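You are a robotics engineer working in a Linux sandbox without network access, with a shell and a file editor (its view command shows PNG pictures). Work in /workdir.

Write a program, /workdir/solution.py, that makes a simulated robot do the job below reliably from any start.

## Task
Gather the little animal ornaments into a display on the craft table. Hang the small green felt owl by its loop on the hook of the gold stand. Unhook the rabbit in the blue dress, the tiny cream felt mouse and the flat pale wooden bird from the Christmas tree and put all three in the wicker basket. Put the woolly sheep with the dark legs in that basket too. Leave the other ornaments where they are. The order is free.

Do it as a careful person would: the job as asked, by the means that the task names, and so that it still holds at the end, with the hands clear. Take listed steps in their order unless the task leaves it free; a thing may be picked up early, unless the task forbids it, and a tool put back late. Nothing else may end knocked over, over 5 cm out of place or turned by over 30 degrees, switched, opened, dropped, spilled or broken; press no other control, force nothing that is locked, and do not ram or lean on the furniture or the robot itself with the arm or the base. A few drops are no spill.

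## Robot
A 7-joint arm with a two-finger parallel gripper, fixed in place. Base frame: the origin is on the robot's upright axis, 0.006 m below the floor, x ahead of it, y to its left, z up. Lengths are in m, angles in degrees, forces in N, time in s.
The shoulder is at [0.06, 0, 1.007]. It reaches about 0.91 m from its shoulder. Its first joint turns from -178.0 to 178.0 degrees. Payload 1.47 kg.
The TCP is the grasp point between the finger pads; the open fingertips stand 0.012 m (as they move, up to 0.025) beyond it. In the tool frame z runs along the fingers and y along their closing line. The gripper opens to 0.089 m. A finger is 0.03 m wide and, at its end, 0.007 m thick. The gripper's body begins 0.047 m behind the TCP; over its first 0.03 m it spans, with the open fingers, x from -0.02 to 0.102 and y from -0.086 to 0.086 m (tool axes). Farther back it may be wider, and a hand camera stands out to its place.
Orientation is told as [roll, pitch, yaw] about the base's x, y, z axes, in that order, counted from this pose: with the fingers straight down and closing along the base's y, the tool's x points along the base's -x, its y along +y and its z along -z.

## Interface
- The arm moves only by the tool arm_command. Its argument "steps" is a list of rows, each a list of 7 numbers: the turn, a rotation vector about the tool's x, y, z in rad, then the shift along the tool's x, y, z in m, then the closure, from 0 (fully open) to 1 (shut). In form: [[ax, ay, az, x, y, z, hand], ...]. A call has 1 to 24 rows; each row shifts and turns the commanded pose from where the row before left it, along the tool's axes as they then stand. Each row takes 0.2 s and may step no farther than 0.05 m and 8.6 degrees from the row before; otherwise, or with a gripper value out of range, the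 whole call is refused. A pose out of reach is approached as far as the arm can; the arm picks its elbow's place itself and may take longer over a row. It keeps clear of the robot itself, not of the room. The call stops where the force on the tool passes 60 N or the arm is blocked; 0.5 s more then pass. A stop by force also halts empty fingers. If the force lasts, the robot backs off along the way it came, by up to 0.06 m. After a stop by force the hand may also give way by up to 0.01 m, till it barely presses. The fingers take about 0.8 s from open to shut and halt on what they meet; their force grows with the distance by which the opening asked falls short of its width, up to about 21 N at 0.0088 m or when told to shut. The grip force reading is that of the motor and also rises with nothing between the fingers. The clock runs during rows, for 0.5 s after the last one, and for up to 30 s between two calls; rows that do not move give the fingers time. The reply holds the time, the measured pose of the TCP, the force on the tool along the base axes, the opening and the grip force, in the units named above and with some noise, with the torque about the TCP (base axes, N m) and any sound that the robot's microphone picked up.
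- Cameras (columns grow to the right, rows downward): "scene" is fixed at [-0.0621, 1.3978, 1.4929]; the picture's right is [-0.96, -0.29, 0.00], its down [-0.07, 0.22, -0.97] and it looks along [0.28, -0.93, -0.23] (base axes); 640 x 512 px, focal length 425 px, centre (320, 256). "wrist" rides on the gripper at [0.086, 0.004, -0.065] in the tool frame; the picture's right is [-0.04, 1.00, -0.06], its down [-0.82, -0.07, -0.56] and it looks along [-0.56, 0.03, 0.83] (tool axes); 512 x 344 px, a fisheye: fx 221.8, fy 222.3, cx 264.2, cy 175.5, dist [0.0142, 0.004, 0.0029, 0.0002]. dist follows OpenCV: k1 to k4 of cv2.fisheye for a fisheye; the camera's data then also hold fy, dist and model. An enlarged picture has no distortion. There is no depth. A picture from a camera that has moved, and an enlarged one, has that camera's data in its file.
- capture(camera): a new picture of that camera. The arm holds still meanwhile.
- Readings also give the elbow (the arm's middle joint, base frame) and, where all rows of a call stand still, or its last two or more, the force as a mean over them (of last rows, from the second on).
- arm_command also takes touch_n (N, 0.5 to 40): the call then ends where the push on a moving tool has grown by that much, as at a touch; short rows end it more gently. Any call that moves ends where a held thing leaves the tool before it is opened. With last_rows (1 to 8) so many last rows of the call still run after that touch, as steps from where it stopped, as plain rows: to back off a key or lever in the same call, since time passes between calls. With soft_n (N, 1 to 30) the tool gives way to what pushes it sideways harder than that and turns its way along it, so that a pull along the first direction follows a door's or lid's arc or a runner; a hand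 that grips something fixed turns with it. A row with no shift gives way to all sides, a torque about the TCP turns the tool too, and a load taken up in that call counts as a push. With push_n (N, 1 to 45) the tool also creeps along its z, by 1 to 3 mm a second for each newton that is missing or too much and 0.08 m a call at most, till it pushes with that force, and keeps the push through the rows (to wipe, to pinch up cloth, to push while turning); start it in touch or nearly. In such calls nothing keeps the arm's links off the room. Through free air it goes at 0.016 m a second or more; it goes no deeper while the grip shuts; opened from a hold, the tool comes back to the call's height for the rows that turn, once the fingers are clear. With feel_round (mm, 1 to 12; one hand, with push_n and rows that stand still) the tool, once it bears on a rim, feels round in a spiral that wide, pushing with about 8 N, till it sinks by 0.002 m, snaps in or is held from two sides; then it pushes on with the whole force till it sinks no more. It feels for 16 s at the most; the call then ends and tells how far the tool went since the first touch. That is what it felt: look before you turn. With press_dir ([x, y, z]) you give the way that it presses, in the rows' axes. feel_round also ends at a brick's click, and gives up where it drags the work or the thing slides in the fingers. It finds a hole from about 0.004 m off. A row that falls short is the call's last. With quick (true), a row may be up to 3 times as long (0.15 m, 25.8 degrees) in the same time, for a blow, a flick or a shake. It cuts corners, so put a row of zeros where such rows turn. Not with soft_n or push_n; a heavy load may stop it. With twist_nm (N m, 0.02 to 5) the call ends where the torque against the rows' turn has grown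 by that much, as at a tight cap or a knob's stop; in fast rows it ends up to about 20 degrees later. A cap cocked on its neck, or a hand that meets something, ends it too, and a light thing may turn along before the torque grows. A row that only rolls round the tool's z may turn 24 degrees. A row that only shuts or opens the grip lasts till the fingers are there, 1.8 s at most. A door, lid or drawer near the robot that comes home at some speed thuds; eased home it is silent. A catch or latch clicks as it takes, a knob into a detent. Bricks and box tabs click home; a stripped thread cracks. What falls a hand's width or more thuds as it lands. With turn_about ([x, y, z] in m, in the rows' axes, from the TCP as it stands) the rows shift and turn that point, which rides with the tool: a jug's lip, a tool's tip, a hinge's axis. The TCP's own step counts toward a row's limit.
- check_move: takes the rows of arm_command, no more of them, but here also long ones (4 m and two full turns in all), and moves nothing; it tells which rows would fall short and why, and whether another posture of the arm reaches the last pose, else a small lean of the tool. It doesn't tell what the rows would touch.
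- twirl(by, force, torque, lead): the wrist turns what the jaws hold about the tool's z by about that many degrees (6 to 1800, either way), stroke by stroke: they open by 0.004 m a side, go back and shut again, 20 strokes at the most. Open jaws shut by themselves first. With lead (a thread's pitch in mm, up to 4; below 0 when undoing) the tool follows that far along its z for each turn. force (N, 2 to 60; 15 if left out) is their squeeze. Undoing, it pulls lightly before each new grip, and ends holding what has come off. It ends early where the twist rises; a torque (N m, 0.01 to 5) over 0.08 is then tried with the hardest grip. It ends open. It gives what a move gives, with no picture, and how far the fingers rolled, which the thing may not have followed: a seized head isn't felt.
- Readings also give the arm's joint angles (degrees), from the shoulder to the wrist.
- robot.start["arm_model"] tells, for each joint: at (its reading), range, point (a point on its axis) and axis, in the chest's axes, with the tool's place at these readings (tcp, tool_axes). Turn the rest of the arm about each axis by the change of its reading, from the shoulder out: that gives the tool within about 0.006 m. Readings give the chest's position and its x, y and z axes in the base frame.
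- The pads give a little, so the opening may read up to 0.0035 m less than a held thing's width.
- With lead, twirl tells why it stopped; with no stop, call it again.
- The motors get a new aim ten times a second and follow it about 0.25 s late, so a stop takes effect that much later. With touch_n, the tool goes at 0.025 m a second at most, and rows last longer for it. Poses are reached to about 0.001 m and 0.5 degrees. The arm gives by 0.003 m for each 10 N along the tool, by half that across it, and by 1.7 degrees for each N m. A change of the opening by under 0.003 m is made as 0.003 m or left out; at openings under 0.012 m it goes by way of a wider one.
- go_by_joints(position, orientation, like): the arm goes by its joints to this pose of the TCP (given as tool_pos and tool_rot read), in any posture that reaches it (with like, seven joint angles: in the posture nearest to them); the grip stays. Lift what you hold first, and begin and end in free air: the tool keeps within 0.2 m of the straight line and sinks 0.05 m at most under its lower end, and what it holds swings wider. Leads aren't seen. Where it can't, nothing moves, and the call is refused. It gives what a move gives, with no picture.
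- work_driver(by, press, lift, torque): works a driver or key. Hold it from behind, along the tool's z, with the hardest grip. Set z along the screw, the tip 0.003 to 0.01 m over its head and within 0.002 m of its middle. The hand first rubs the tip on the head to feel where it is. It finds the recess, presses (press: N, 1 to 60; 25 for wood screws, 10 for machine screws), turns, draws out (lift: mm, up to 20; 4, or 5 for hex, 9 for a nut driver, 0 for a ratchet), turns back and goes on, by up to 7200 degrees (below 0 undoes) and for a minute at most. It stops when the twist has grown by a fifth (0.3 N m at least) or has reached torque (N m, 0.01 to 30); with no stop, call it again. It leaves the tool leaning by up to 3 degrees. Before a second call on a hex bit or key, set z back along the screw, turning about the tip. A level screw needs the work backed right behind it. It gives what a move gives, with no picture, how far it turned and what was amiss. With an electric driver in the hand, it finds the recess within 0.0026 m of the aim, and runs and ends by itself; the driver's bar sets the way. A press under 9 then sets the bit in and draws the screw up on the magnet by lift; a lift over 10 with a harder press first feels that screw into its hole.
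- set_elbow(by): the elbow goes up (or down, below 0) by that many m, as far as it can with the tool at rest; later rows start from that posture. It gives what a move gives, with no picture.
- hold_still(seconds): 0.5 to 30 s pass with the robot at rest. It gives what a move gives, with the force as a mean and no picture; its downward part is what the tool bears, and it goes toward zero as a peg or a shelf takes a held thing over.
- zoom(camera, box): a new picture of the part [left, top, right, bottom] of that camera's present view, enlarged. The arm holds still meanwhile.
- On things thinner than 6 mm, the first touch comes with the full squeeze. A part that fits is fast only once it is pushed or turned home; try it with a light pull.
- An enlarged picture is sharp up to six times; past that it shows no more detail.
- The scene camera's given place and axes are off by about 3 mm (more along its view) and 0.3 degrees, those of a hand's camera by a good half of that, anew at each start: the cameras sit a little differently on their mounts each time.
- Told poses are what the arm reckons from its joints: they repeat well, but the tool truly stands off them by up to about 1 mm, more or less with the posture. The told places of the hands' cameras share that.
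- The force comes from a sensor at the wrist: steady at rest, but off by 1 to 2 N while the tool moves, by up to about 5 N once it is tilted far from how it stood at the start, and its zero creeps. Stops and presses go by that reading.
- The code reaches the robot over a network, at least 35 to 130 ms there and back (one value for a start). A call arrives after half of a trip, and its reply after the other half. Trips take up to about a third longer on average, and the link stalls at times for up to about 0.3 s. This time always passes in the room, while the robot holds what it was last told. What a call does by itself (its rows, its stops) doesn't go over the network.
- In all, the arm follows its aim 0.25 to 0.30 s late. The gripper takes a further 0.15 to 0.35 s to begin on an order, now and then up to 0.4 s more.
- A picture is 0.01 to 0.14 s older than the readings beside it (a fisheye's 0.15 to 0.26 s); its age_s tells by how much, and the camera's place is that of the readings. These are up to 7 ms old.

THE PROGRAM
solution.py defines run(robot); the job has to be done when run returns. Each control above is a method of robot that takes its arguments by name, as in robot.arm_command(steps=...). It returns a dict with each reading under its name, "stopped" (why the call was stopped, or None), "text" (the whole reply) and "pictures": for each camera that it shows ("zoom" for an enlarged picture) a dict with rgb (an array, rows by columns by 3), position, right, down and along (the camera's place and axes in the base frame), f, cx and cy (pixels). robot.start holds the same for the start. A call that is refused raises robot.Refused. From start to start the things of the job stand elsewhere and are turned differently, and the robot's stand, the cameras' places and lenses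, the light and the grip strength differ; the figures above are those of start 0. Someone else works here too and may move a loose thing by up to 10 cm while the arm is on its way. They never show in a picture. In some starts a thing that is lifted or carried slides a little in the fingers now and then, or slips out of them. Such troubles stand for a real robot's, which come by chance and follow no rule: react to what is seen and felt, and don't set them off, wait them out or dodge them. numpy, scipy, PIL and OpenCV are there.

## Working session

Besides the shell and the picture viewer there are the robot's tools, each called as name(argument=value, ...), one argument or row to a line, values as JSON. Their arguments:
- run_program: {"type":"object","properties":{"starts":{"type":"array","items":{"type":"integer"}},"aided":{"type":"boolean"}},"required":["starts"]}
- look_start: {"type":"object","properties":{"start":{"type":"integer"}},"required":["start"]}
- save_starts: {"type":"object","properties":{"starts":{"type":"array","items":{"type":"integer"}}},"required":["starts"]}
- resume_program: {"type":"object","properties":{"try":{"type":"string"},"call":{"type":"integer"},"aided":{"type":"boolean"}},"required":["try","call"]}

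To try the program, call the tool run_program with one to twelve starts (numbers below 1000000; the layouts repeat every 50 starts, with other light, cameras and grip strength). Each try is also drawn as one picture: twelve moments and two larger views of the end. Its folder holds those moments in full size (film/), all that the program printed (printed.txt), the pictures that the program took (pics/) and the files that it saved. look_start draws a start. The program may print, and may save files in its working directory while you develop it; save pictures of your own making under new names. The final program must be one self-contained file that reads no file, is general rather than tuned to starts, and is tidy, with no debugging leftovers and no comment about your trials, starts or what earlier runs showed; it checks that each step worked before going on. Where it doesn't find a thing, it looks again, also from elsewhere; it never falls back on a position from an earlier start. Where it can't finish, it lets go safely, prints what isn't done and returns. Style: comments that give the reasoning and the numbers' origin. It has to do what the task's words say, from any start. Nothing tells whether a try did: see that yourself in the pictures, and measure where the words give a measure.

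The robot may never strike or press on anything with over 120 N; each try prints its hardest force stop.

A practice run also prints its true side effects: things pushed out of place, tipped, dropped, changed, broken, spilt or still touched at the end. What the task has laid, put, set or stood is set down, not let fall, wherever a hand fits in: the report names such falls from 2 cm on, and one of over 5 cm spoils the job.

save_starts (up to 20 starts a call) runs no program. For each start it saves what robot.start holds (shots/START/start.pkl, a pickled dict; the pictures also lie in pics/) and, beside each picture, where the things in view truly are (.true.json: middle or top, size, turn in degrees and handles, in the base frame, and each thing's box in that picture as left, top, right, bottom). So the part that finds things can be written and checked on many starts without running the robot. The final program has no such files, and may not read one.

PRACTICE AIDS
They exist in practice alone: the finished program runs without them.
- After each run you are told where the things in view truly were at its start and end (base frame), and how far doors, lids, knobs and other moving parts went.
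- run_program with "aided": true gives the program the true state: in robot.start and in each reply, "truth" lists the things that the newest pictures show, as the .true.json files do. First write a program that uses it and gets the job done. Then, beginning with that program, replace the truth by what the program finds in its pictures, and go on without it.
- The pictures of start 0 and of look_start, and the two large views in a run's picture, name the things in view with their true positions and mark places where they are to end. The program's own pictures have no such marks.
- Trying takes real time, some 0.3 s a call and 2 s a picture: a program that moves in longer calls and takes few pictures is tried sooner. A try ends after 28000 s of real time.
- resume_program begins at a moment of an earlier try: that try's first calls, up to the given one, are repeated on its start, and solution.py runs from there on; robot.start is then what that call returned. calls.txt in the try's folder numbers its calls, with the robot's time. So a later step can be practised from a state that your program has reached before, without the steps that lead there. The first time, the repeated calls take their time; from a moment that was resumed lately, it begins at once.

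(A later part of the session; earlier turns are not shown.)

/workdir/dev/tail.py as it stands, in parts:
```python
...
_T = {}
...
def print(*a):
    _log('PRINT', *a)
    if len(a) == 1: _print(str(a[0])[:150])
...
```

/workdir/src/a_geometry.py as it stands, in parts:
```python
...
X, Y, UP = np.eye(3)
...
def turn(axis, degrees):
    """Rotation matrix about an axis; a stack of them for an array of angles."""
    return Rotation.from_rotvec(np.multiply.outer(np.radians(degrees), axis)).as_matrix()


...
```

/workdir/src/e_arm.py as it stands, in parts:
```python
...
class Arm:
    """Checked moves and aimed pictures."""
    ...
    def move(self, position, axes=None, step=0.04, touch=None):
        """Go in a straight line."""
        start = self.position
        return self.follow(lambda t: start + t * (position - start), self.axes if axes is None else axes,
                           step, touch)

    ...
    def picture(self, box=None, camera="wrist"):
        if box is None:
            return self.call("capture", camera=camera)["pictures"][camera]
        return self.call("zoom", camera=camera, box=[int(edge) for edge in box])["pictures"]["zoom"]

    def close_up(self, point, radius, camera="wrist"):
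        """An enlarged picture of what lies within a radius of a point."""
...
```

```bash
cd /workdir; cat src/e_arm.py src/f_room.py
```

```text
# ----------------------------------------------------------------------------
# The arm
# ----------------------------------------------------------------------------

SHOULDER = np.array([0.06, 0, 1.007])
FINGERS_DOWN = np.diag([-1.0, 1, -1])  # the pose from which the robot counts roll, pitch and yaw
REACH = 0.63  # from shoulder to wrist; by the arm's model it is fully stretched at 0.649
WIDEST = 0.089
THINNEST = 2 * MM  # the bird's plate reads over twice that, empty fingers 0
TOUCH = 3.0  # N; the force reading is off by up to 2 N while the tool moves


class Trouble(Exception):
    """A step did not work; the text tells what was seen or felt."""


class Slipped(Trouble):
    """The thing that was carried is no longer between the pads."""


def polar(degrees, radius, height):
    return level(SHOULDER) + radius * heading(degrees) + height * UP


def azimuth(point):
    return bearing(point - SHOULDER)


def radial(point):
    return np.linalg.norm(level(point - SHOULDER), axis=-1)


def aim(yaw, pitch):
    """Tool axes for fingers that point along a bearing, pitched down, with the camera on top."""
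    return turn(UP, yaw) @ turn(Y, pitch) @ np.column_stack([UP, -Y, X])


def fingertips(gap):
    """How far the fingertips stand beyond the TCP: they swing on 55 mm links."""
    return np.sqrt(0.055**2 - (gap / 2 - 0.009)**2) - 0.030


def stretch(position, axes):
    """How far the wrist gets from the shoulder: it sits 0.247 m behind the TCP and 0.076 m off the tool's axis."""
    behind = position - 0.247 * axes[..., 2] - SHOULDER
    along = (behind * axes[..., 2]).sum(-1)
    return np.hypot(along, np.linalg.norm(np.cross(behind, axes[..., 2]), axis=-1) - 0.076)


def within_reach(position, axes, pivot=None):
    """The axes, with the fingers raised (outward, or about a pivot) as far as it takes to get there."""
    pivot = heading(azimuth(position) - 90) if pivot is None else pivot
    leaned = turn(pivot, np.arange(0, 50, 2)) @ axes
    return leaned[np.argmin(np.maximum(stretch(position, leaned), REACH))]


class Arm:
    """Checked moves and aimed pictures."""

    def __init__(self, robot):
        self.robot, self.closure = robot, 0.0
        self.carrying = False
        self.way_out = []  # poses that lead back to free air, the nearest last
        self.lenses = {camera: self.picture(camera=camera) for camera in ("wrist", "scene")}
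        self.note(robot.start)
        wrist = View(self.lenses["wrist"])
        self.camera = self.axes.T @ (wrist.eye - self.position)
        self.camera_axes = self.axes.T @ wrist.axes

    def call(self, control, **arguments):
        try:
            return getattr(self.robot, control)(**arguments)
        except self.robot.Refused as refusal:
            raise Trouble(f"{control} was refused: {refusal}") from None

    def note(self, reply):
        """Take over a reply's readings; tell why the call stopped, if it did."""
        self.position = np.array(reply["tool_pos"])
        self.axes = Rotation.from_euler("xyz", reply["tool_rot"], degrees=True).as_matrix() @ FINGERS_DOWN
        self.gap, self.joints = reply["finger_gap"], np.array(reply["joint angles"])
        self.force = np.array(reply["ft_force"])
        if self.carrying and self.gap < THINNEST:
            self.carrying = False
            raise Slipped("it slipped from the fingers")
        return reply["stopped"] or ""

    def follow(self, path, axes, step, touch):
        """Go along path(0..1) while turning to the axes. False if a touch ended the move."""
        spin = Rotation.from_matrix(self.axes.T @ axes).as_rotvec()
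        longest = max(distance(path(t), path(t + 0.05)) for t in np.arange(0, 0.99, 0.05)) / 0.05
        count = int(np.ceil(max(longest / step, angle_between(self.axes, axes) / 8, 1)))
        rows = []
        for i in range(count):
            now = self.axes @ Rotation.from_rotvec(spin * i / count).as_matrix()
            shift = now.T @ (path((i + 1) / count) - path(i / count))
            rows.append([*(spin / count).tolist(), *shift.tolist(), self.closure])
        options = {"touch_n": touch} if touch else {}
        for first in range(0, count, 24):
            stopped = self.note(self.call("arm_command", steps=rows[first:first + 24], **options))
            if "as much as was asked" in stopped:
                return False
            if "left the tool" in stopped:
                # Once the fingers have followed up, their gap tells whether it is gone or has only slid.
                self.wait(1)
                done = min(np.linspace(0, 1, 101), key=lambda t: distance(path(t), self.position))
                miss = self.position - path(done)
                return self.follow(lambda t: path(done + t * (1 - done)) + (1 - t) * miss, axes, step, touch)
            if stopped:
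                raise Trouble(stopped)
        # A pose out of reach does not count as a stop.
        if distance(self.position, path(1)) > 6 * MM or angle_between(self.axes, axes) > 3:
            raise Trouble("the arm fell short of a pose")
        return True

    def move(self, position, axes=None, step=0.04, touch=None):
        """Go in a straight line."""
        start = self.position
        return self.follow(lambda t: start + t * (position - start), self.axes if axes is None else axes,
                           step, touch)

    def feel(self, position, axes=None):
        """Go slowly in a straight line; False if the tool touched something on the way."""
        return self.move(position, axes, step=5 * MM, touch=TOUCH)

    def stroke(self, shift):
        """Go slowly sideways, with the fingertips kept lightly on what they touch."""
        row = [0, 0, 0, *(self.axes.T @ shift / 24).tolist(), self.closure]
        self.note(self.call("arm_command", steps=[row] * 24, push_n=TOUCH))

    def swing(self, position, axes):
        """Go on an arc about the shoulder, which keeps the wrist away from the robot's body."""
        start, end = (np.array([azimuth(p), radial(p), p[2]]) for p in (self.position, position))
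        self.follow(lambda t: polar(*(start + t * (end - start))), within_reach(position, axes), 0.04, None)

    def mark_way_out(self):
        self.way_out.append((self.position, self.axes))

    def back_out(self, keep=0):
        """Go back through the marked poses, all but the first few."""
        while len(self.way_out) > keep:
            self.move(*self.way_out.pop(), step=0.012)

    def grip(self, gap):
        self.carrying = False
        self.closure = float(np.clip(1 - gap / WIDEST, 0, 1))
        self.note(self.call("arm_command", steps=[[0] * 6 + [self.closure]] * 3))

    def take(self):
        """Shut the fingers fully: plush keeps giving, and would work loose from any fixed opening."""
        self.grip(0)
        self.wait(0.5)
        if self.gap < THINNEST:
            raise Trouble("the fingers shut on nothing")
        self.carrying = True

    def let_go(self, gap):
        """Open in stages, so that the squeezed felt does not spring away."""
        for stage in np.linspace(self.gap, gap, 4)[1:]:
            self.grip(stage)

    def wait(self, seconds):
        self.note(self.call("hold_still", seconds=seconds))

    def straighten(self):
        """Bring the elbow up over the shoulder with the tool at rest; long moves let it drift aside."""
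        angles = Rotation.from_matrix(self.axes @ FINGERS_DOWN).as_euler("xyz", degrees=True)
        self.note(self.call("go_by_joints", position=self.position.tolist(), orientation=angles.tolist(),
                            like=[azimuth(self.position), -5, 0, 85, 0, 100, 0]))

    def place_camera(self, eye, axes):
        self.swing(eye - axes @ self.camera, axes)

    def picture(self, box=None, camera="wrist"):
        if box is None:
            return self.call("capture", camera=camera)["pictures"][camera]
        return self.call("zoom", camera=camera, box=[int(edge) for edge in box])["pictures"]["zoom"]

    def close_up(self, point, radius, camera="wrist"):
        """An enlarged picture of what lies within a radius of a point."""
        lens = View(self.lenses[camera])
        if camera == "wrist":
            lens.eye, lens.axes = self.position + self.axes @ self.camera, self.axes @ self.camera_axes
        half = min(lens.pixels(radius, point), 110)  # wider boxes come out with too little detail
        middle = np.clip(lens.project(point), half, lens.size - half)
        return self.picture([*(middle - half), *(middle + half)], camera)


# ----------------------------------------------------------------------------
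# Room for the hand
# ----------------------------------------------------------------------------

BASKET_FLOOR, BASKET_RIM = 8 * MM, 0.10  # over the table


class Animal(NamedTuple):
    """All in mm, as measured on the things."""
    grip: float  # how far from the knot the pads take it
    width: float  # between the pads, unsqueezed
    balls: list  # its shape, as (place along its length from the knot, radius), from feet to loop


ANIMALS = {
    "sheep": Animal(20, 50, [(-42, 15), (-20, 22), (15, 15)]),
    "mouse": Animal(25, 18, [(-25, 10), (-5, 7), (17, 15)]),
    "bird": Animal(14, 10, [(-19, 22), (17, 16)]),
    "rabbit": Animal(31, 30, [(-118, 10), (-88, 21), (-63, 17), (-33, 12), (-13, 9), (17, 16)]),
    "owl": Animal(26, 30, [(-28, 22), (17, 16)]),
}


def hand_outline(gap):
    """Corners of the fingers, knuckles, body and camera in the tool's frame."""
    knuckles = 0.055 + 0.35 * gap
    return np.vstack([grid([-0.015, 0.015], [-gap / 2 - 0.008, gap / 2 + 0.008], [fingertips(gap)]),
                      grid([-0.02, 0.02], [-knuckles, 0, knuckles], [-0.03, -0.055, -0.077]),
                      grid([-0.04, 0.04], [-0.06, 0, 0.06], [-0.07]),
                      grid([0.05, 0.075, 0.102], [-0.035, 0.035], [-0.047, -0.077])])


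def hand_depth(axes, gap):
    """How far the hand reaches down under the TCP."""
    return -(axes[..., 2, :] @ hand_outline(gap).T).min(-1)


def outside_box(points, halves, corner=0.025):
    """The level distance from a box with rounded corners; negative inside it."""
    beyond = np.abs(points[..., :2]) - halves + corner
    return np.linalg.norm(beyond.clip(0), axis=-1) + beyond.max(-1).clip(None, 0) - corner


def room_in_basket(points):
    """How far points (in the basket's frame) are from its sloping wall, taken a few percent small."""
    halves = [0.095, 0.060] + np.clip(points[..., 2:] / BASKET_RIM, 0, 1) * [0.022, 0.020]
    return np.maximum(-outside_box(points, halves), points[..., 2] - BASKET_RIM)


def basket_frame(basket, table):
    return level(basket.middle) + table * UP, turn(UP, basket.yaw)


def table_grip(place, yaw, either_way, gap, basket, foot):
    """Tool axes to take a lying thing across its length, from above as far as basket, stand and reach allow."""
    rows = grid(np.arange(-165, 181, 15), np.arange(-30, 31, 10), np.arange(-14, 15, 7))
    axes = aim(yaw + rows[:, 0], 90 + rows[:, 1]) @ turn(X, rows[:, 2])
    places = place + hand_depth(axes, gap)[:, None] * UP
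    hand = placed(hand_outline(gap), places, axes)
    origin, R = basket_frame(basket, place[2])
    room = np.minimum(np.maximum(outside_box((hand - origin) @ R, [0.137, 0.1]), hand[..., 2] - place[2] - BASKET_RIM),
                      np.linalg.norm(level(hand - foot.middle), axis=-1) - 0.055).min(1)
    room = np.minimum(room, REACH + 0.012 - stretch(places + 0.05 * UP, axes))
    askew = np.abs(wrap(rows, 180 if either_way else 360)) @ [0.2, 0.1, 0.3]
    roll = np.abs(wrap(yaw + rows[:, 0] - azimuth(place)))
    return axes[np.argmax(np.minimum(room, 0.008) / MM - askew - 0.01 * roll)]


def free_spot(basket, table, taken, balls, gap):
    """The tool pose that lays a thing on the basket's floor, clear of the wall and of what is taken."""
    rows = grid(np.arange(-0.07, 0.071, 0.01), np.arange(-0.04, 0.041, 0.01), [0, 90, 180, 270], [0, 12, 24])
    # The wrist rolls freely for a good quarter turn to either side.
    rows = rows[np.abs(wrap(basket.yaw + rows[:, 2] - azimuth(basket.middle))) <= 100]
    axes = aim(rows[:, 2], 90 - rows[:, 3])
    places = level(rows[:, :3]) + (BASKET_FLOOR + hand_depth(axes, gap))[:, None] * UP
    offsets, radii = balls.T
    middles = placed(np.outer(offsets, X) + [0, 0, 0.008], places, axes)
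    origin, R = basket_frame(basket, table)
    room = np.min([room_in_basket(placed(hand_outline(gap), places, axes)).min(1),
                   (room_in_basket(middles) - radii).min(1) + 4 * MM,
                   REACH + 0.012 - stretch(origin + places @ R.T + BASKET_RIM * UP, R @ axes)], 0)
    covered = np.linalg.norm(middles[:, :, None, :2] - taken[:, :2], axis=-1) < radii[:, None] + 8 * MM
    # Room for the hand comes first. Small things go outward, to leave the middle to the long rabbit.
    merit = (np.minimum(room, 0.012) / MM - 0.15 * covered.any(1).sum(1) - 0.005 * rows[:, 3]**2
             + np.abs(middles[:, :-1, :2].mean(1)) @ [40, 30])
    best = np.argmax(merit)
    return origin + R @ places[best], R @ axes[best]


def taken_floor(view, basket, table):
    """The points of the basket's floor (in its frame) where something brighter and greyer than wicker lies."""
    points = grid(np.arange(-0.11, 0.111, 5 * MM), np.arange(-0.07, 0.071, 5 * MM), [BASKET_FLOOR + 0.01])
    origin, R = basket_frame(basket, table)
    pale = view.sample(view.tones(1.5) @ [1, -1, -2], origin + points @ R.T)
    return points[pale > np.median(pale) + 0.45]  # the weave varies by half as much


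def bare_spot(view, table):
    """The place on the table, within easy reach, with the most bare wood around it."""
    places = table_places(table, 0.01)
    bare = (view.sample(blur(view.wood, 2), places) > 0.8) & (radial(places) < 0.72)
    if not bare.any():
        raise Trouble("no bare spot was seen on the table")
    return places[bare][np.argmax(KDTree(places[~bare]).query(places[bare])[0])]
```

```bash
cd /workdir; cat src/g_job.py; cat dev/tail.py; cat build.sh; cat dev/x7.py
```

```text
# ----------------------------------------------------------------------------
# The job
# ----------------------------------------------------------------------------

# The least scores at which a thing counts as found in a close look.
LYING_LIKENESS = {"sheep": 0.55, "owl": 0.55, "mouse": 0.4, "bird": 0.4, "rabbit": 0.4, "basket": 0.45,
                  "foot": 0.57}
HANGING_LIKENESS = {"mouse": 0.5, "bird": 0.68, "rabbit": 0.33}


class Job:
    def __init__(self, robot):
        self.arm = Arm(robot)
        self.at_tree = False
        self.table = None  # its height
        self.table_end = 15.0  # the bearing of its right end; until it is seen, where to look for it
        self.table_views, self.tree_views = [], []
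        self.table_surveys = self.tree_surveys = 0
        self.basket = self.foot = None
        self.lying = {"sheep", "owl"}  # the animals to look for on the table

    # Getting about

    def unwind(self):
        """Leave the start pose, rolling the wrist toward the middle of its range."""
        arm = self.arm
        way = -np.sign(arm.joints[6])
        arm.move(arm.position + 0.3 * (self.hub() - arm.position), arm.axes @ turn(UP, 20 * way))
        arm.move(self.hub(), arm.axes @ turn(UP, 90 * way))

    def hub(self):
        """Free air over the table's near edge, higher than the stand."""
        return polar(self.table_end + 25, 0.42, 1.22)

    def pass_gate(self):
        """Beside the tree there is room to turn the hand between level and down."""
        self.arm.swing(polar(self.table_end, 0.36, 1.5), aim(self.table_end, 10))

    def face_tree(self, degrees):
        """With the arm folded, the fingers stay a hand's length short of the twigs."""
        self.at_tree = True
        self.arm.swing(polar(degrees, 0.31, 1.51), aim(degrees, 0))

    def to_table(self):
        arm = self.arm
        arm.back_out()
        if self.at_tree:
            self.face_tree(azimuth(arm.position))
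            self.pass_gate()
            self.at_tree = False
        arm.swing(self.hub(), aim(azimuth(self.hub()), 90))
        arm.straighten()

    def to_tree(self, degrees):
        if not self.at_tree:
            self.to_table()
            self.pass_gate()
        self.face_tree(degrees)

    # Finding things on the table

    def get_bearings(self):
        """Find the gold stand, which marks the table's end toward the tree."""
        self.unwind()
        for aside in (0, 30, -30):
            self.to_table()
            self.arm.swing(self.hub(), aim(azimuth(self.hub()) + aside, 60))
            # A table's usual height is near enough for a bearing.
            foot = lying_candidates([TableView(self.arm.picture())], "foot", 0.75)[0]
            if foot.likeness > LYING_LIKENESS["foot"]:
                self.table_end = azimuth(foot.middle) - 8
                return
        raise Trouble("the table with the stand was not seen")

    def survey_table(self):
        """Picture the table from four places, other ones each time."""
        arm = self.arm
        self.to_table()
        start = self.table_end + (0, 20, 8)[self.table_surveys % 3]
        self.table_surveys += 1
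        views = []
        for degrees, radius, height in ((40, 0.47, 1.25), (30, 0.35, 1.15), (15, 0.47, 1.25), (5, 0.35, 1.15)):
            arm.swing(polar(start + degrees, radius, height), aim(start + degrees, 60))
            views.append(TableView(arm.picture()))
        self.table_views, self.table = views, self.table or table_height(views)
        self.basket, self.foot = (lying_candidates(views, kind, self.table)[0] for kind in ("basket", "foot"))

    def find(self, name, look):
        """The result of a close look; if there is none, that of another after a new survey."""
        for again in (not self.table_views, True):
            if again:
                self.survey_table()
            found = look()
            if found is not None:
                return found
        raise Trouble(f"the {name} was not seen on the table")

    def look_at_animal(self, kind):
        """An animal on the table and its loop, each of its likeliest places seen from two sides."""
        for guess in lying_candidates(self.table_views, kind, self.table)[:2]:
            out, pictures = azimuth(guess.middle), []
            # The hand stays nearer to the robot than the stand is, whatever it looks at.
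            over = polar(out, min(radial(guess.middle), radial(self.foot.middle) - 0.15), self.table + 0.24)
            for aside in (0.07, -0.04):
                self.arm.place_camera(over + aside * heading(out + 90), aim(out, 72))
                pictures.append(self.arm.close_up(guess.middle, 0.12))
            views = [TableView(picture) for picture in pictures]
            middle = lying_candidates(views, kind, self.table, guess.middle)[0].middle
            fits = {other: fit_lying(views, other, middle, 4 * MM) for other in self.lying}
            if fits[kind][0].likeness >= max(LYING_LIKENESS[kind], *(fit[0].likeness for fit in fits.values())):
                # A body looks much the same from either end; its loop tells which is the head.
                ways = [(fit, lying_loop([LoopView(picture) for picture in pictures], fit)) for fit in fits[kind]]
                return max(ways, key=lambda way: way[0].likeness + way[1].seen.mean())
        return None

    def look_at_basket(self):
        """Measure the basket anew, and tell which parts of its floor are taken."""
        place = self.basket.middle
        for _ in range(3):
            # From straight above, the outline is the rim. The hand leans aside, out of the way.
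            self.arm.place_camera(polar(azimuth(place), radial(place) + 0.03, self.table + 0.34),
                                  aim(azimuth(place), 75) @ turn(X, 30))
            view = TableView(self.arm.picture())
            basket = lying_candidates([view], "basket", self.table, place)[0]
            if basket.likeness < 0.25:
                break
            if distance(level(basket.middle), level(place)) < 0.03 and basket.likeness > LYING_LIKENESS["basket"]:
                # Its two ends look alike; keep calling the same one its front.
                self.basket = basket._replace(yaw=self.basket.yaw + wrap(basket.yaw - self.basket.yaw, 180))
                return taken_floor(view, self.basket, self.table)
            place = basket.middle
        return None

    def look_at_stand(self):
        foot = level(self.foot.middle) + self.table * UP
        views, out, top = [], azimuth(foot), foot + ROD[1, 2] * UP
        for aside, up in ((-0.04, 0.17), (0.05, 0.22), (0.14, 0.17)):
            self.arm.place_camera(top - 0.2 * heading(out) + aside * heading(out + 90) + up * UP,
                                  aim(out - 100 * aside, 40))
            views.append(TableView(self.arm.close_up(top, 0.13)))
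        stand = Stand(views, foot)
        return stand if stand.score > 0.7 else None

    # Taking and laying down

    def roll_over(self, owl):
        """Roll the owl a quarter turn under the shut fingertips, toward the open part of the table."""
        arm, across = self.arm, heading(owl.yaw + 90)
        across *= np.sign(across @ ((self.basket.middle + self.foot.middle) / 2 - owl.middle))
        place = level(owl.middle) - 6 * MM * across + self.table * UP
        axes = table_grip(place, owl.yaw + 90, True, 0, self.basket, self.foot)
        pressed = place + (hand_depth(axes, 0) + 0.015) * UP  # half as high as the owl
        arm.grip(0)
        arm.swing(pressed + 0.1 * UP, axes)
        arm.mark_way_out()
        arm.feel(pressed, axes)
        arm.stroke(0.035 * across)
        arm.move(arm.position + 0.02 * UP, step=3 * MM)
        arm.back_out()

    def pick_up(self, kind):
        """Lift an animal off the table; give its loop in the tool's frame."""
        arm, animal = self.arm, ANIMALS[kind]
        for _ in range(4):
            arm.closure = 0.0
            thing, loop = self.find(kind, lambda: self.look_at_animal(kind))
            # Only a loop that stands on edge ends up open to the hook, which comes from the side.
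            if kind != "owl" or abs(loop.axes[2, 0]) < 0.5:
                break
            self.roll_over(thing)
        else:
            raise Trouble("it stays on its side")
        opening = min(max(animal.width, 30) * MM + 0.028, WIDEST)
        along = heading(thing.yaw)
        place = thing.middle + along * (along @ (thing.origin - thing.middle) - animal.grip * MM)
        place[2] -= PATTERNS[kind].height
        # The owl's loop has to be on the camera's side, which is up when it is hung.
        axes = table_grip(place, thing.yaw, kind != "owl", opening, self.basket, self.foot)
        down = place + hand_depth(axes, opening) * UP
        arm.closure = 1 - opening / WIDEST
        arm.swing(down + 0.12 * UP, axes)
        last_look = fit_lying([TableView(arm.close_up(thing.middle, 0.1))], kind, thing.middle, 4 * MM)[0]
        if distance(last_look.middle, thing.middle) > 0.01 or last_look.likeness < 0.6 * thing.likeness:
            raise Trouble("it no longer lies where it was seen")
        arm.mark_way_out()
        clear = arm.feel(down + 0.05 * UP, axes)
        arm.mark_way_out()
        if not clear or arm.feel(down - 0.015 * UP) or arm.position[2] > down[2] + 0.012:
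            raise Trouble("the fingers did not meet the table where it was seen")
        self.table = arm.position[2] - hand_depth(axes, opening)
        # The fingertips come forward as they shut.
        arm.move(level(arm.position) + (self.table + hand_depth(axes, 0.025) + 1.5 * MM) * UP)
        loop = loop.relative(arm.position, arm.axes)
        arm.take()
        arm.back_out()
        return loop

    def lay_in_basket(self, kind, way_round, taken):
        arm, animal = self.arm, ANIMALS[kind]
        balls = MM * (np.array(animal.balls) + [animal.grip, 0]) * [way_round, 1]
        opening, blocked = (animal.width + 11) * MM, np.zeros((0, 3))
        for _ in range(3):
            place, axes = free_spot(self.basket, self.table, np.vstack([taken, blocked]), balls, opening)
            arm.swing(place + 0.15 * UP, axes)
            arm.mark_way_out()
            if arm.feel(place + BASKET_RIM * UP, axes):
                arm.mark_way_out()
                arm.feel(place - 6 * MM * UP)
            # It may come to rest on the other animals; a touch any higher is the wall or the rim.
            if arm.position[2] < place[2] + 0.04:
                break
            origin, R = basket_frame(self.basket, self.table)
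            blocked = np.vstack([blocked, [(place - origin) @ R] * 50])
            arm.back_out()
            taken = self.find("basket", self.look_at_basket)
        else:
            raise Trouble("the hand could not get down into the basket")
        arm.let_go(opening)
        arm.back_out()
        arm.closure = 0.0
        now = self.find("basket", self.look_at_basket)
        new = [point for point in now if not (np.linalg.norm(taken - point, axis=1) < 8 * MM).any()]
        print("taken", kind, len(taken), len(now), len(new))
        if len(new) < 3:
            raise Trouble("it was not seen in the basket after letting go")

    def set_down(self):
        """Put whatever is between the fingers on a bare part of the table."""
        arm = self.arm
        arm.swing(self.hub(), aim(azimuth(self.hub()), 60))
        place = bare_spot(TableView(arm.picture()), self.table)
        arm.swing(place + 0.17 * UP, aim(azimuth(place), 85))
        arm.mark_way_out()
        arm.feel(place)
        arm.let_go(0.06)
        self.to_table()

    # The tree

    def survey_tree(self):
        """Picture the tree's near side from four places, other ones each time."""
        arm, degrees = self.arm, self.table_end - 55
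        for _ in range(3):
            self.to_tree(degrees)
            seen = foliage_bearing(View(arm.picture()))
            degrees = degrees - 20 if seen is None else seen
        up = (0, -0.04, 0.03)[self.tree_surveys % 3]
        self.tree_surveys += 1
        views = []
        for aside, height in ((0.0, 1.54), (-0.06, 1.48), (-0.12, 1.56), (-0.17, 1.5)):
            arm.swing(polar(degrees, 0.29, height + up) + aside * heading(degrees + 90),
                      aim(degrees - 150 * aside - 8, 0))
            views.append(TreeView(arm.picture([140, 0, 390, 250])))
        self.tree_views, self.pale = views, pale_places(views, polar(degrees - 5, 0.56, 1.52))

    def find_hanging(self, kind):
        """An ornament on the tree, each of its likeliest places seen from three sides."""
        arm, depth = self.arm, -outline_samples(kind)[0][:, 1].min()
        for again in (not self.tree_views, True):
            if again:
                self.survey_tree()
            for guess in hanging_candidates(self.tree_views, self.pale, kind)[:2]:
                if guess.body < HANGING_LIKENESS[kind] - 0.1:
                    continue
                out, views = azimuth(guess.knot), []
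                self.to_tree(out)
                for aside, up in ((0.04, 0.0), (-0.03, 0.06), (-0.1, 0.0)):
                    arm.place_camera(guess.knot - 0.18 * heading(out) + aside * heading(out + 90) + up * UP,
                                     aim(out - 120 * aside, 0))
                    views.append(TreeView(arm.close_up(guess.knot + (0.005 - 0.45 * depth) * UP, 0.045 + 0.45 * depth)))
                thing = Hanging(views, kind, guess.knot, 8 * MM)
                if thing.body > HANGING_LIKENESS[kind] and thing.loop > 0.2:
                    return thing
        return None

    def unhook(self, thing):
        """Take an ornament by its body and draw its loop off over the twig's end."""
        arm, animal, out = self.arm, ANIMALS[thing.kind], azimuth(thing.knot)
        inward = out + wrap(thing.loop_yaw - out, 180)
        # Along the twig the way is clear of other twigs; the wrist follows that as far as it can.
        yaw = np.clip(inward, out - 40, out + 40)
        if thing.kind == "bird":
            yaw += 0.4 * wrap(thing.plate_yaw + 90 - yaw, 180)  # it turns on its twig for the rest
        place = thing.knot - animal.grip * MM * UP - 8 * MM * heading(yaw)
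        # Lifted so far, the loop has the twig at its widest part.
        lift = 13 * MM * UP
        axes = within_reach(place + lift, aim(yaw, 0), pivot=heading(yaw - 90))
        opening = {"mouse": 0.045, "bird": 0.055, "rabbit": 0.055}[thing.kind]
        arm.closure = 1 - opening / WIDEST
        arm.move(place - 0.09 * heading(yaw), axes)
        arm.mark_way_out()
        if not arm.feel(place) and distance(arm.position, place) > 5 * MM:
            raise Trouble("the hand met a twig")
        arm.wait(0.5)
        at_rest = arm.force
        try:
            arm.take()
            arm.move(place + lift, step=4 * MM)
            if not self.draw(place + lift, -heading(inward), at_rest):
                arm.feel(place + lift)
                raise Trouble("its loop did not come off the twig")
        except Trouble:
            arm.let_go(opening)
            raise
        arm.way_out.clear()

    def draw(self, start, along, at_rest):
        """Follow a twig outward in short steps, steering away from any rub. False if the way stays barred."""
        arm, goal = self.arm, start
        for _ in range(35):
            push = arm.force - at_rest
            aside = push - (push @ along) * along
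            if np.linalg.norm(aside) > 1.2:  # N, four times the noise at rest
                goal, along = goal + 2.5 * MM * unit(aside), unit(along + 0.08 * unit(aside))
            if np.linalg.norm(push) < TOUCH:
                goal = goal + 6 * MM * along
            arm.move(goal, step=4 * MM)
            # The twigs end within 6 cm of the loops.
            if distance(goal, start) > 0.085 and distance(arm.force, at_rest) < 2:
                return True
        return False

    # The owl

    def hang_owl(self):
        """Pick the owl up, thread its loop over the hook, and let it hang."""
        arm = self.arm
        stand = self.find("stand", self.look_at_stand)
        out, seat = azimuth(stand.tip), stand.bend - 0.012 * stand.out

        # The hand's camera sees the loop edge on. The fixed one sees its face, but sits less true
        # on its mount, so it is aligned on the stand first.
        backdrop = TableView(arm.close_up(stand.tip, 0.08, "scene"))
        offset, clarity = stand.offset_in(backdrop)
        print("scene", offset, clarity)

        def views(middle):
            wrist = LoopView(arm.close_up(middle, 0.045))
            if clarity < 0.5:
                return [wrist]
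            scene = LoopView(arm.close_up(stand.tip, 0.08, "scene"), backdrop)
            scene.eye -= offset
            return [wrist, scene]

        def measured():
            guess = loop.centred().moved(arm.position, arm.axes)
            fit = fit_loop(views(guess.knot + guess.axes @ LOOP_MIDDLE), guess.knot, guess.axes, (3, 15, 15),
                           tilts=np.arange(-36, 37, 12))
            if fit.seen.max() < 0.4:
                raise Trouble("the loop was not seen in the hand")
            return fit.relative(arm.position, arm.axes)

        def holding(point):
            """The tool pose that squares the loop to the hook, with its middle at a point."""
            rows = grid(np.arange(-35, 36), np.arange(-20, 21))
            R = aim(out + rows[:, 0], rows[:, 1])
            square = np.abs(R @ loop.axes[:, 0] @ stand.out) + R @ loop.axes[:, 2] @ UP
            R = R[np.argmax(square + 0.3 * R[:, :, 2] @ heading(out))]
            return point - R @ (loop.knot + loop.axes @ LOOP_MIDDLE), R

        loop = self.pick_up("owl").centred()
        if loop.axes[0, 2] < 0.8:
            raise Trouble("it could not be taken in a way that lets it be hung")
        place, axes = holding(stand.tip + 0.025 * stand.out)
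        # The wrist bends over from down to level only while it stays in the arm's plane.
        arm.swing(polar(out, radial(place) - 0.2, self.table + 0.16), aim(out, 80))
        arm.straighten()
        arm.mark_way_out()
        arm.swing(polar(out, radial(place) - 0.15, place[2]), aim(out, 0))
        arm.mark_way_out()
        arm.move(place - 0.08 * axes[:, 2], axes)
        arm.mark_way_out()
        if not arm.feel(place):
            raise Trouble("the hand met something on its way to the hook")

        for _ in range(3):
            loop = measured()
            for point in stand.tip + 0.02 * stand.out, stand.tip + 0.004 * stand.out, stand.bend + 2 * MM * UP, seat:
                arm.mark_way_out()
                if not arm.feel(*holding(point)):
                    break
            else:
                loop = measured()
                now = loop.moved(arm.position, arm.axes)
                miss = now.axes.T @ (seat - now.knot) - LOOP_MIDDLE
                shift, match = stand.offset_in(TableView(arm.close_up(seat, 0.045)))
                print("threaded", miss, shift, match)
                if match < 0.4 or np.linalg.norm(shift) > 0.01:
                    raise Trouble("the hook is no longer where it was seen")
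                if np.linalg.norm(miss[1:]) < 0.01:
                    break
            arm.back_out(keep=3)
        else:
            raise Trouble("the loop did not go over the hook")

        arm.feel(arm.position + seat - now.knot - 26 * MM * now.axes[:, 2])
        del arm.way_out[2:]
        arm.let_go(0.055)
        arm.move(arm.position - 0.1 * arm.axes[:, 2], step=0.012)
        hanging = fit_loop(views(seat - 0.012 * UP), seat - 0.03 * UP, turn(UP, stand.yaw), (15, 4.5, 4.5),
                           rolls=np.arange(-60, 61, 15))
        if hanging.seen.mean() < 0.35:
            raise Trouble("it was not seen on the hook after letting go")

    # The whole

    def gather(self, kind):
        """Bring one animal to its place from wherever it is now."""
        if not self.table_views:
            self.survey_table()
        thing = None if kind in self.lying else self.find_hanging(kind)
        if thing:
            self.unhook(thing)
        # From here on, a thing that gets lost is looked for on the table.
        self.lying.add(kind)
        if self.at_tree:
            self.to_table()
        if kind == "owl":
            self.hang_owl()
        else:
            taken = self.find("basket", self.look_at_basket)
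            self.lay_in_basket(kind, 1 if thing else np.sign(self.pick_up(kind).axes[0, 2]), taken)

    def recover(self):
        """Get back to the hub with empty fingers."""
        for _ in range(3):
            try:
                self.to_table()
                if self.arm.closure == 1 and self.arm.gap > 0.5 * MM:
                    self.set_down()
                return
            except Trouble as trouble:
                print(f"On the way back: {trouble}.")

    def attempt(self, kind):
        for _ in range(5):
            try:
                self.gather(kind)
                return True
            except Trouble as trouble:
                print(f"The {kind}: {trouble}.")
                self.recover()
                self.table_views = []
        return False


def run(robot):
    job = Job(robot)
    job.get_bearings()
    undone = []
    # The owl comes last, so that nothing shakes the stand once it hangs.
    for kind in ANIMALS:
        if not job.attempt(kind):
            undone.append(kind)
        job.lying.discard(kind)
    job.recover()
    print(f"Not done: the {', the '.join(undone)}." if undone else "All five animals are in their places.")


# ---- development only ----
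import sys as _sys, pickle as _pickle, traceback as _tb
np.set_printoptions(precision=3, suppress=True, linewidth=200)
_T = {}
_NAMES = dict(owl='felt owl ornament', sheep='felt sheep ornament', basket='wicker basket', foot='ornament display stand', mouse='felt mouse ornament', rabbit='felt rabbit ornament', bird='wooden bird ornament')
class _Spy:
    def __init__(s, robot):
        s.r = robot; s.start = robot.start; s.Refused = robot.Refused; s.n = 0; s.see(robot.start)
    def see(s, r):
        t = r.get('truth')
        if r.get('tool_pos') is not None: s.last = r
        for x in (t['things'] if isinstance(t, dict) else t or []): _T[x['name']] = x
    def __getattr__(s, name):
        def call(**kw):
            s.n += 1
            st = [f for f in _tb.extract_stack() if f.name not in ('call', 'wait', 'back_out', 'let_go', 'follow', 'move', 'feel', 'swing', 'grip', 'picture', 'close_up', 'place_camera', '<lambda>', '<dictcomp>', '<listcomp>')][-1]
            r = getattr(s.r, name)(**kw); s.see(r)
            if name in ('capture', 'zoom'):
                pic = r['pictures']['zoom' if name == 'zoom' else kw['camera']]
                _pickle.dump(dict(pic=pic, truth=_T, p=s.last['tool_pos'], rot=s.last['tool_rot'], gap=s.last['finger_gap']), open(f"{s.n:03d}_{st.name}_{kw['camera'][0]}.pkl", 'wb'))
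            else:
                extra = [l for l in r['text'].split('\n') if l.split(':')[0] not in ('t', 'tool_pos', 'tool_rot', 'ft_force', 'ft_torque', 'finger_gap', 'grip_force', 'joint angles', 'elbow', 'chest position', 'chest axes', 'mean force', "joints allow a turn about the tool's z of")]
                _log(s.n, f'{st.name}:{st.lineno}', 't%.0f' % r['t'], np.array(r['tool_pos']), np.array(r['joint angles']).round().astype(int), np.array(r['ft_force']).round(1), r['finger_gap'], r['grip_force'], *[e.replace('the force on the tool changed by as much as was asked', 'TOUCH') for e in extra])
            return r
        return call
def _log(*a): _print(*a, file=_LOG)
_print = print
def print(*a):
    _log('PRINT', *a)
    if len(a) == 1: _print(str(a[0])[:150])
def _watch(cls):
    init = cls.__init__
    def wrapped(self, *a, **k):
        init(self, *a, **k)
        if not any(f.name.endswith('_candidates') for f in _tb.extract_stack()): _show(self)
    cls.__init__ = wrapped
def _show(f, tag=''): _log('   FIT', type(f).__name__, tag, *[f'{k}={round(float(v), 2) if isinstance(v, (float, np.floating)) else v}' for k, v in (f._asdict() if hasattr(f, '_asdict') else vars(f)).items() if np.size(v) <= 3 and not isinstance(v, list)])
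for _n in ('Hanging', 'Stand'):
    if _n in globals(): _watch(globals()[_n])
def _cands(fn):
    def wrapped_candidates(*a, **k):
        c = fn(*a, **k)
        for f in c[:2]: _show(f, f'{a[1] if isinstance(a[1], str) else "far"}/{len(a[0])}')
        return c
    return wrapped_candidates
lying_candidates = _cands(lying_candidates); hanging_candidates = _cands(hanging_candidates)
def _fits(fn):
    def wrapped(*a, **k):
        c = fn(*a, **k)
        if not any(f.name.endswith('_candidates') for f in _tb.extract_stack()):
            _show(*((c[0], f'fit:{a[1]}/{len(a[0])}') if isinstance(c, list) else (c, _tb.extract_stack()[-2].name)))
        return c
    return wrapped
fit_lying = _fits(fit_lying); fit_loop = _fits(fit_loop)
_run = run
def run(robot):
    global _LOG
    _LOG = open('log.txt', 'w', buffering=1)
    try: _run(_Spy(robot))
    except Exception: _log(_tb.format_exc()); _print(_tb.format_exc()[-300:])
cd /workdir; cat src/*.py > solution.py; [ "$1" = final ] || cat dev/tail.py $2 >> solution.py; python3 -c "import solution"; wc -l solution.py

def _run(robot):
    job = Job(robot); job.get_bearings()
    try: job.gather('rabbit')
    except Trouble as t: print('trouble ' + str(t))
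```

View /workdir/pics/m.png

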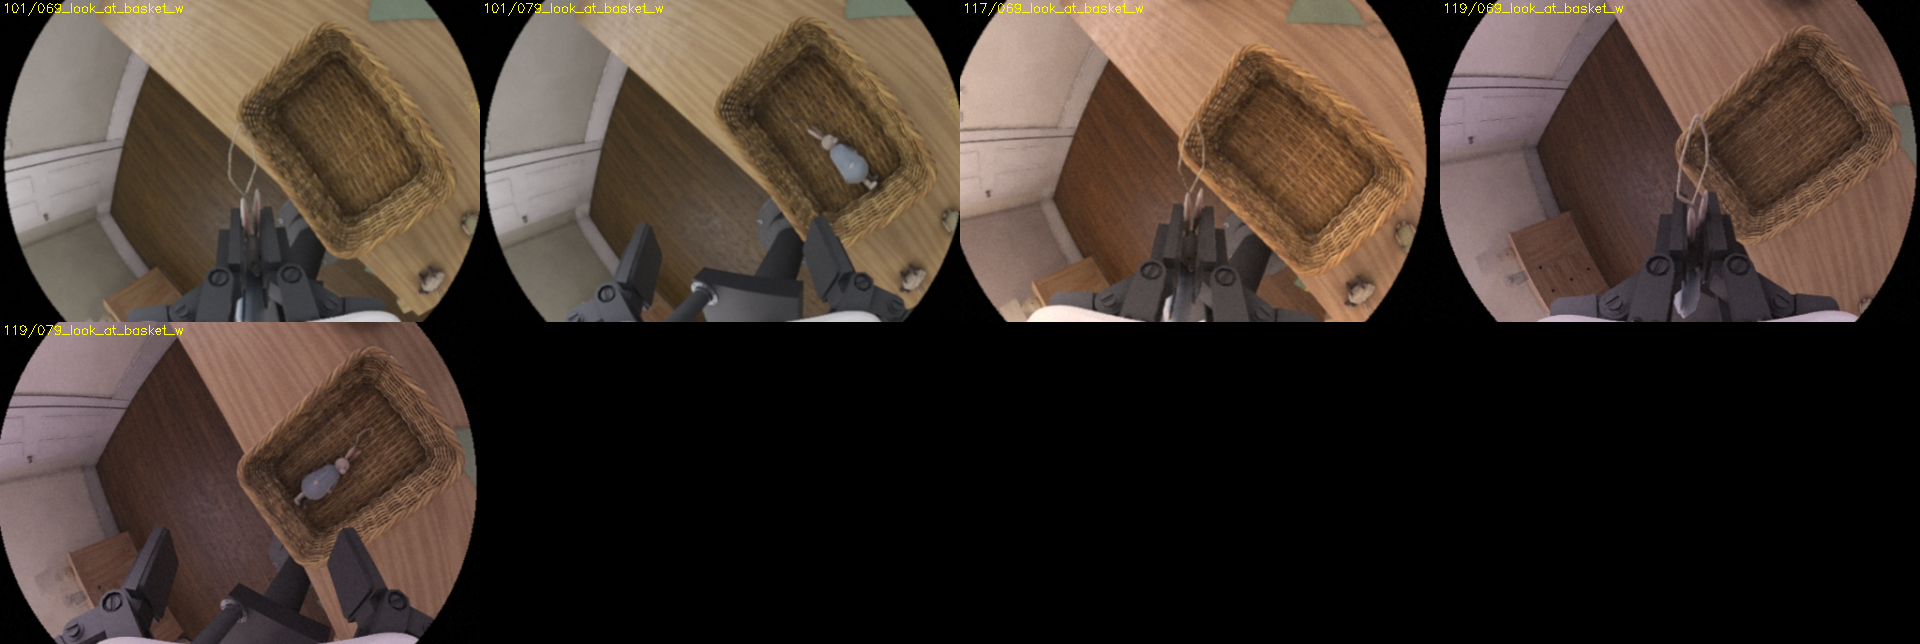

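```bash
cd /workdir; ls dev; cat dev/pk.py dev/data.py dev/ed.py dev/lg.sh dev/x3.py; ls runs/027_start117; sh dev/lg.sh 027_start117 | tail -20
```

```text
data.py
ed.py
ex1.py
ex2.py
ex3.py
ex4.py
kin.py
lg.sh
lib.py
mont.py
pk.py
rect.py
src_v1
t_close.py
t_end.py
t_floor.py
t_hook.py
t_hook2.py
t_loop.py
t_moved.py
t_off.py
t_over.py
t_ref.py
t_stats.py
t_tab0.py
t_tab1.py
t_tab2.py
t_tab3.py
t_tab4.py
t_thread.py
t_tree.py
tail.py
tri1.py
tri2.py
x1.py
x2.py
x3.py
x4.py
x5.py
x6.py
x7.py
from data import *
# usage: pk.py cols size globs...
ims=[];n=int(sys.argv[2])
for g in sys.argv[3:]:
    for f in sorted(glob.glob('/workdir/runs/'+g+'*.pkl')):
        im=np.array(pickle.load(open(f,'rb'))['pic']['rgb'])
        k=n/max(im.shape[:2]);im=cv2.resize(im,None,fx=k,fy=k,interpolation=cv2.INTER_AREA)
        cv2.putText(im,f.split('_start')[1][:-4],(2,12),0,0.42,(255,255,0),1);ims.append(im)
tile(ims,int(sys.argv[1]))
import glob,pickle,sys,time
for f in sorted(glob.glob('/workdir/src/*.py')): exec(compile(open(f).read(),f,'exec'))
from PIL import Image
np.set_printoptions(precision=2,suppress=True,linewidth=200)
RUNS=sorted(glob.glob('/workdir/runs/008_start*'))+[f'/workdir/runs/007_start{s}' for s in (3,5,19)]
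def load(r,n): return View(pickle.load(open(f'{r}/{n}.pkl','rb'))['pic'])
def truth(r):
    T=pickle.load(open(f'{r}/bird2.pkl','rb'))['truth'];rb=T['felt rabbit ornament']
    return T,np.array(rb['centre']),turn(UP,rb['yaw']+90)
def tile(ims,cols,name='m'):
    ims=[np.clip(i if i.ndim==3 else np.dstack([i]*3),0,255).astype(np.uint8) for i in ims]
    h=max(i.shape[0] for i in ims);w=max(i.shape[1] for i in ims)
    W=np.zeros((h*((len(ims)+cols-1)//cols),w*cols,3),np.uint8)
    for k,i in enumerate(ims): W[k//cols*h:k//cols*h+i.shape[0],k%cols*w:k%cols*w+i.shape[1]]=i
    Image.fromarray(W).save(f'/workdir/pics/{name}.png')
def sub(f,*pairs):
    p='/workdir/src/'+f+'.py';s=open(p).read()
    for a,b in zip(pairs[::2],pairs[1::2]):
        assert s.count(a)==1,(s.count(a),a)
        s=s.replace(a,b)
    open(p,'w').write(s)
sed -e 's/; the commanded pose now lies.*//' -e 's/stopped in row/row/' -e 's/  */ /g' /workdir/runs/$1/log.txt | grep -v '^ [ F]*\(File\|~\|self\|\^\)'

def _run(robot):
    job = Job(robot); job.unwind(); job.survey_table(); arm = job.arm
    job.lying.discard('sheep') if False else None
    rnd = np.random.default_rng(int(abs(robot.start['tool_pos'][0]) * 1e4))
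    for k in range(5):
        try:
            loop = job.pick_up('owl')
            t = _T['felt owl ornament']
            print('picked', t['centre'], t['yaw'], t.get('tilt'), t['foot_top_z'], 'gap', arm.gap, 'up', loop.axes[:, 2], 'normal', loop.axes[:, 0])
            spot = polar(azimuth(job.foot.middle) + rnd.uniform(8, 14), radial(job.foot.middle) - 0.13, job.table + rnd.uniform(0.13, 0.18))
            arm.swing(spot, aim(azimuth(spot) + rnd.uniform(-60, 60), rnd.uniform(50, 80)) @ turn(X, rnd.uniform(-40, 40)))
            arm.close_up(arm.position + 0.04 * arm.axes[:, 0], 0.05)
            arm.grip(0.06); arm.wait(2)
        except Trouble as e:
            print('trouble', e)
        job.recover(); job.table_views = []
    job.attempt('owl')
001___init___w.pkl
002___init___s.pkl
008_get_bearings_w.pkl
012_survey_table_w.pkl
014_survey_table_w.pkl
016_survey_table_w.pkl
018_survey_table_w.pkl
023_survey_tree_w.pkl
025_survey_tree_w.pkl
027_survey_tree_w.pkl
029_survey_tree_w.pkl
031_survey_tree_w.pkl
033_survey_tree_w.pkl
035_survey_tree_w.pkl
038_find_hanging_w.pkl
040_find_hanging_w.pkl
042_find_hanging_w.pkl
069_look_at_basket_w.pkl
calls.txt
film
film.png
log.txt
pics
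printed.txt
solution.py
55 draw:1186 t71 [ 0.209 -0.548 1.623] [ 58 -55 -48 51 -44 38 -23] [ 0.3 -0.8 0. ] 0.0103 27.8
56 draw:1186 t72 [ 0.204 -0.547 1.621] [ 57 -56 -48 52 -44 38 -23] [ 0.7 -0.8 -0.3] 0.0103 27.6
57 draw:1186 t74 [ 0.198 -0.546 1.622] [ 57 -56 -47 52 -44 38 -23] [ 0.5 -0.6 -0.7] 0.0103 27.9
58 draw:1186 t75 [ 0.191 -0.546 1.622] [ 56 -56 -47 52 -43 39 -24] [ 0.3 -1. -0.3] 0.0103 28.0
59 draw:1186 t76 [ 0.186 -0.546 1.622] [ 56 -56 -47 52 -43 40 -24] [ 0.5 -0.8 -0.2] 0.0103 27.9
60 draw:1186 t77 [ 0.18 -0.545 1.622] [ 55 -56 -46 52 -43 40 -24] [ 0.3 -0.8 -0.4] 0.0103 28.0
61 draw:1186 t78 [ 0.174 -0.545 1.622] [ 54 -56 -46 52 -42 41 -24] [ 0.6 -0.8 -0.2] 0.0103 27.7
62 draw:1186 t79 [ 0.168 -0.544 1.622] [ 54 -57 -45 52 -42 41 -25] [ 0.5 -0.7 -0.3] 0.0103 27.9
63 draw:1186 t80 [ 0.162 -0.544 1.622] [ 53 -57 -45 51 -42 42 -25] [ 0.5 -1. -0.6] 0.0103 28.3
64 face_tree:911 t82 [ 0.118 -0.305 1.51 ] [-20 -61 -12 114 -73 56 44] [-0.3 0.2 -0.5] 0.0103 27.9
65 pass_gate:906 t85 [ 0.415 -0.051 1.5 ] [ 26 -48 -12 107 -40 44 26] [ 0.7 -1. -0.4] 0.0103 27.9
66 to_table:920 t88 [0.463 0.121 1.22 ] [ 39 -4 -21 78 -1 106 1] [-0.5 -0.7 -0.6] 0.0103 27.7
67 straighten:743 t90 [0.462 0.121 1.22 ] [ 20 -4 -3 78 0 105 0] [ 0. -0.2 -0.1] 0.0103 27.8
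68 look_at_basket:990 t92 [0.453 0.257 1.016] [ 25 -9 -5 125 37 60 -30] [ 0. -0.9 0.3] 0.0103 27.9
 FIT Lying basket/1 likeness=0.64 middle=[0.504 0.251 0.846] yaw=274.63 origin=[0.504 0.251 0.846]
 FIT Lying basket/1 likeness=0.39 middle=[0.475 0.294 0.846] yaw=181.5 origin=[0.475 0.294 0.846]
70 lay_in_basket:1073 t95 [0.504 0.253 0.94 ] [ 30 9 0 110 0 60 -65] [ 0.1 -0.4 0. ] 0.0103 27.9
71 lay_in_basket:1075 t97 [0.504 0.252 0.889] [ 29 13 1 115 0 53 -65] [ 0.2 -0.1 0. ] 0.0127 1.9
72 lay_in_basket:1077 t100 [0.504 0.251 0.847] [ 29 16 1 117 0 47 -65] [ 0.2 -0.5 -0.1] 0.0 22.5 row 11: TOUCH
PRINT trouble it slipped from the fingers
```

View /workdir/runs/027_start117/film.png

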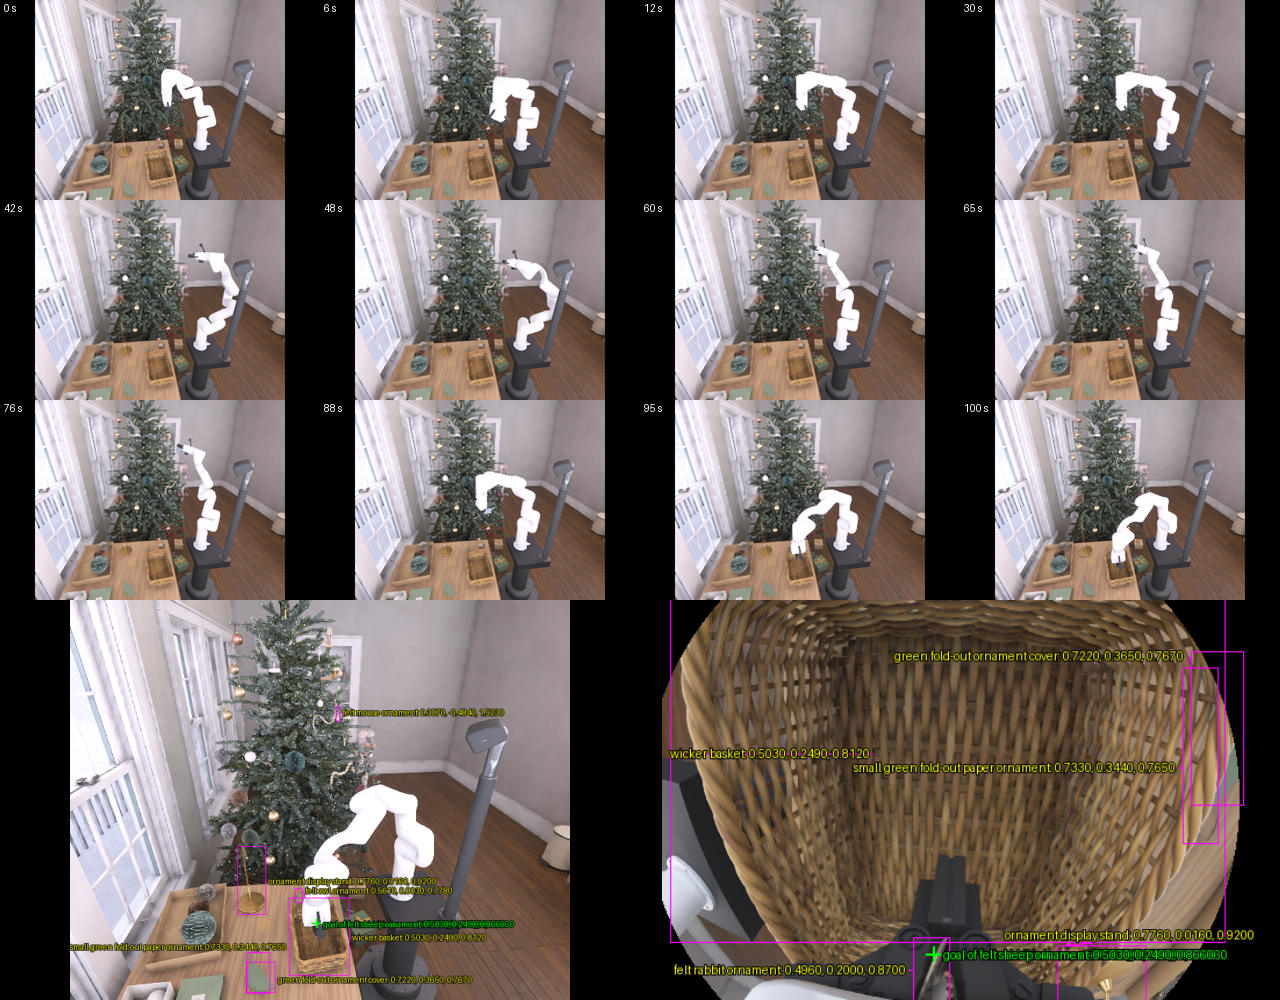

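```bash
cd /workdir; ls runs/027_start117/film; grep -l slipped runs/*/log.txt | head -40
```

```text
00_0s.png
01_6s.png
02_12s.png
03_30s.png
04_42s.png
05_48s.png
06_60s.png
07_65s.png
08_76s.png
09_88s.png
10_95s.png
11_100s.png
runs/019_start60/log.txt
runs/025_start100/log.txt
runs/025_start101/log.txt
runs/025_start119/log.txt
runs/027_start117/log.txt
```

```bash
cd /workdir; tail -5 runs/027_start117/calls.txt | cut -c1-300; cat > dev/x8.py <<'EOF'

def _run(robot):
    arm = Arm(robot); arm.closure = 1.0
    t = _T['felt rabbit ornament']; print(str({k: t[k] for k in t if k in ('centre','yaw','tilt','size')}))
    arm.close_up(arm.position, 0.15, 'scene')
    arm.move(arm.position + 0.1 * UP, step=0.01)
    arm.close_up(arm.position, 0.15, 'scene'); arm.picture()
    t = _T['felt rabbit ornament']; print(str({k: t[k] for k in t if k in ('centre','yaw','tilt','size')}))
    arm.move(arm.position, turn(UP, 70) @ arm.axes)
    arm.close_up(arm.position, 0.15, 'scene'); arm.picture()
    t = _T['felt rabbit ornament']; print(str({k: t[k] for k in t if k in ('centre','yaw','tilt','size')}))
EOF
sh build.sh dev dev/x8.py
```

```text
68 91.7 s arm_command
69 91.8 s capture
70 94.6 s arm_command
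71 97.4 s arm_command
72 100.2 s arm_command
1399 solution.py
```

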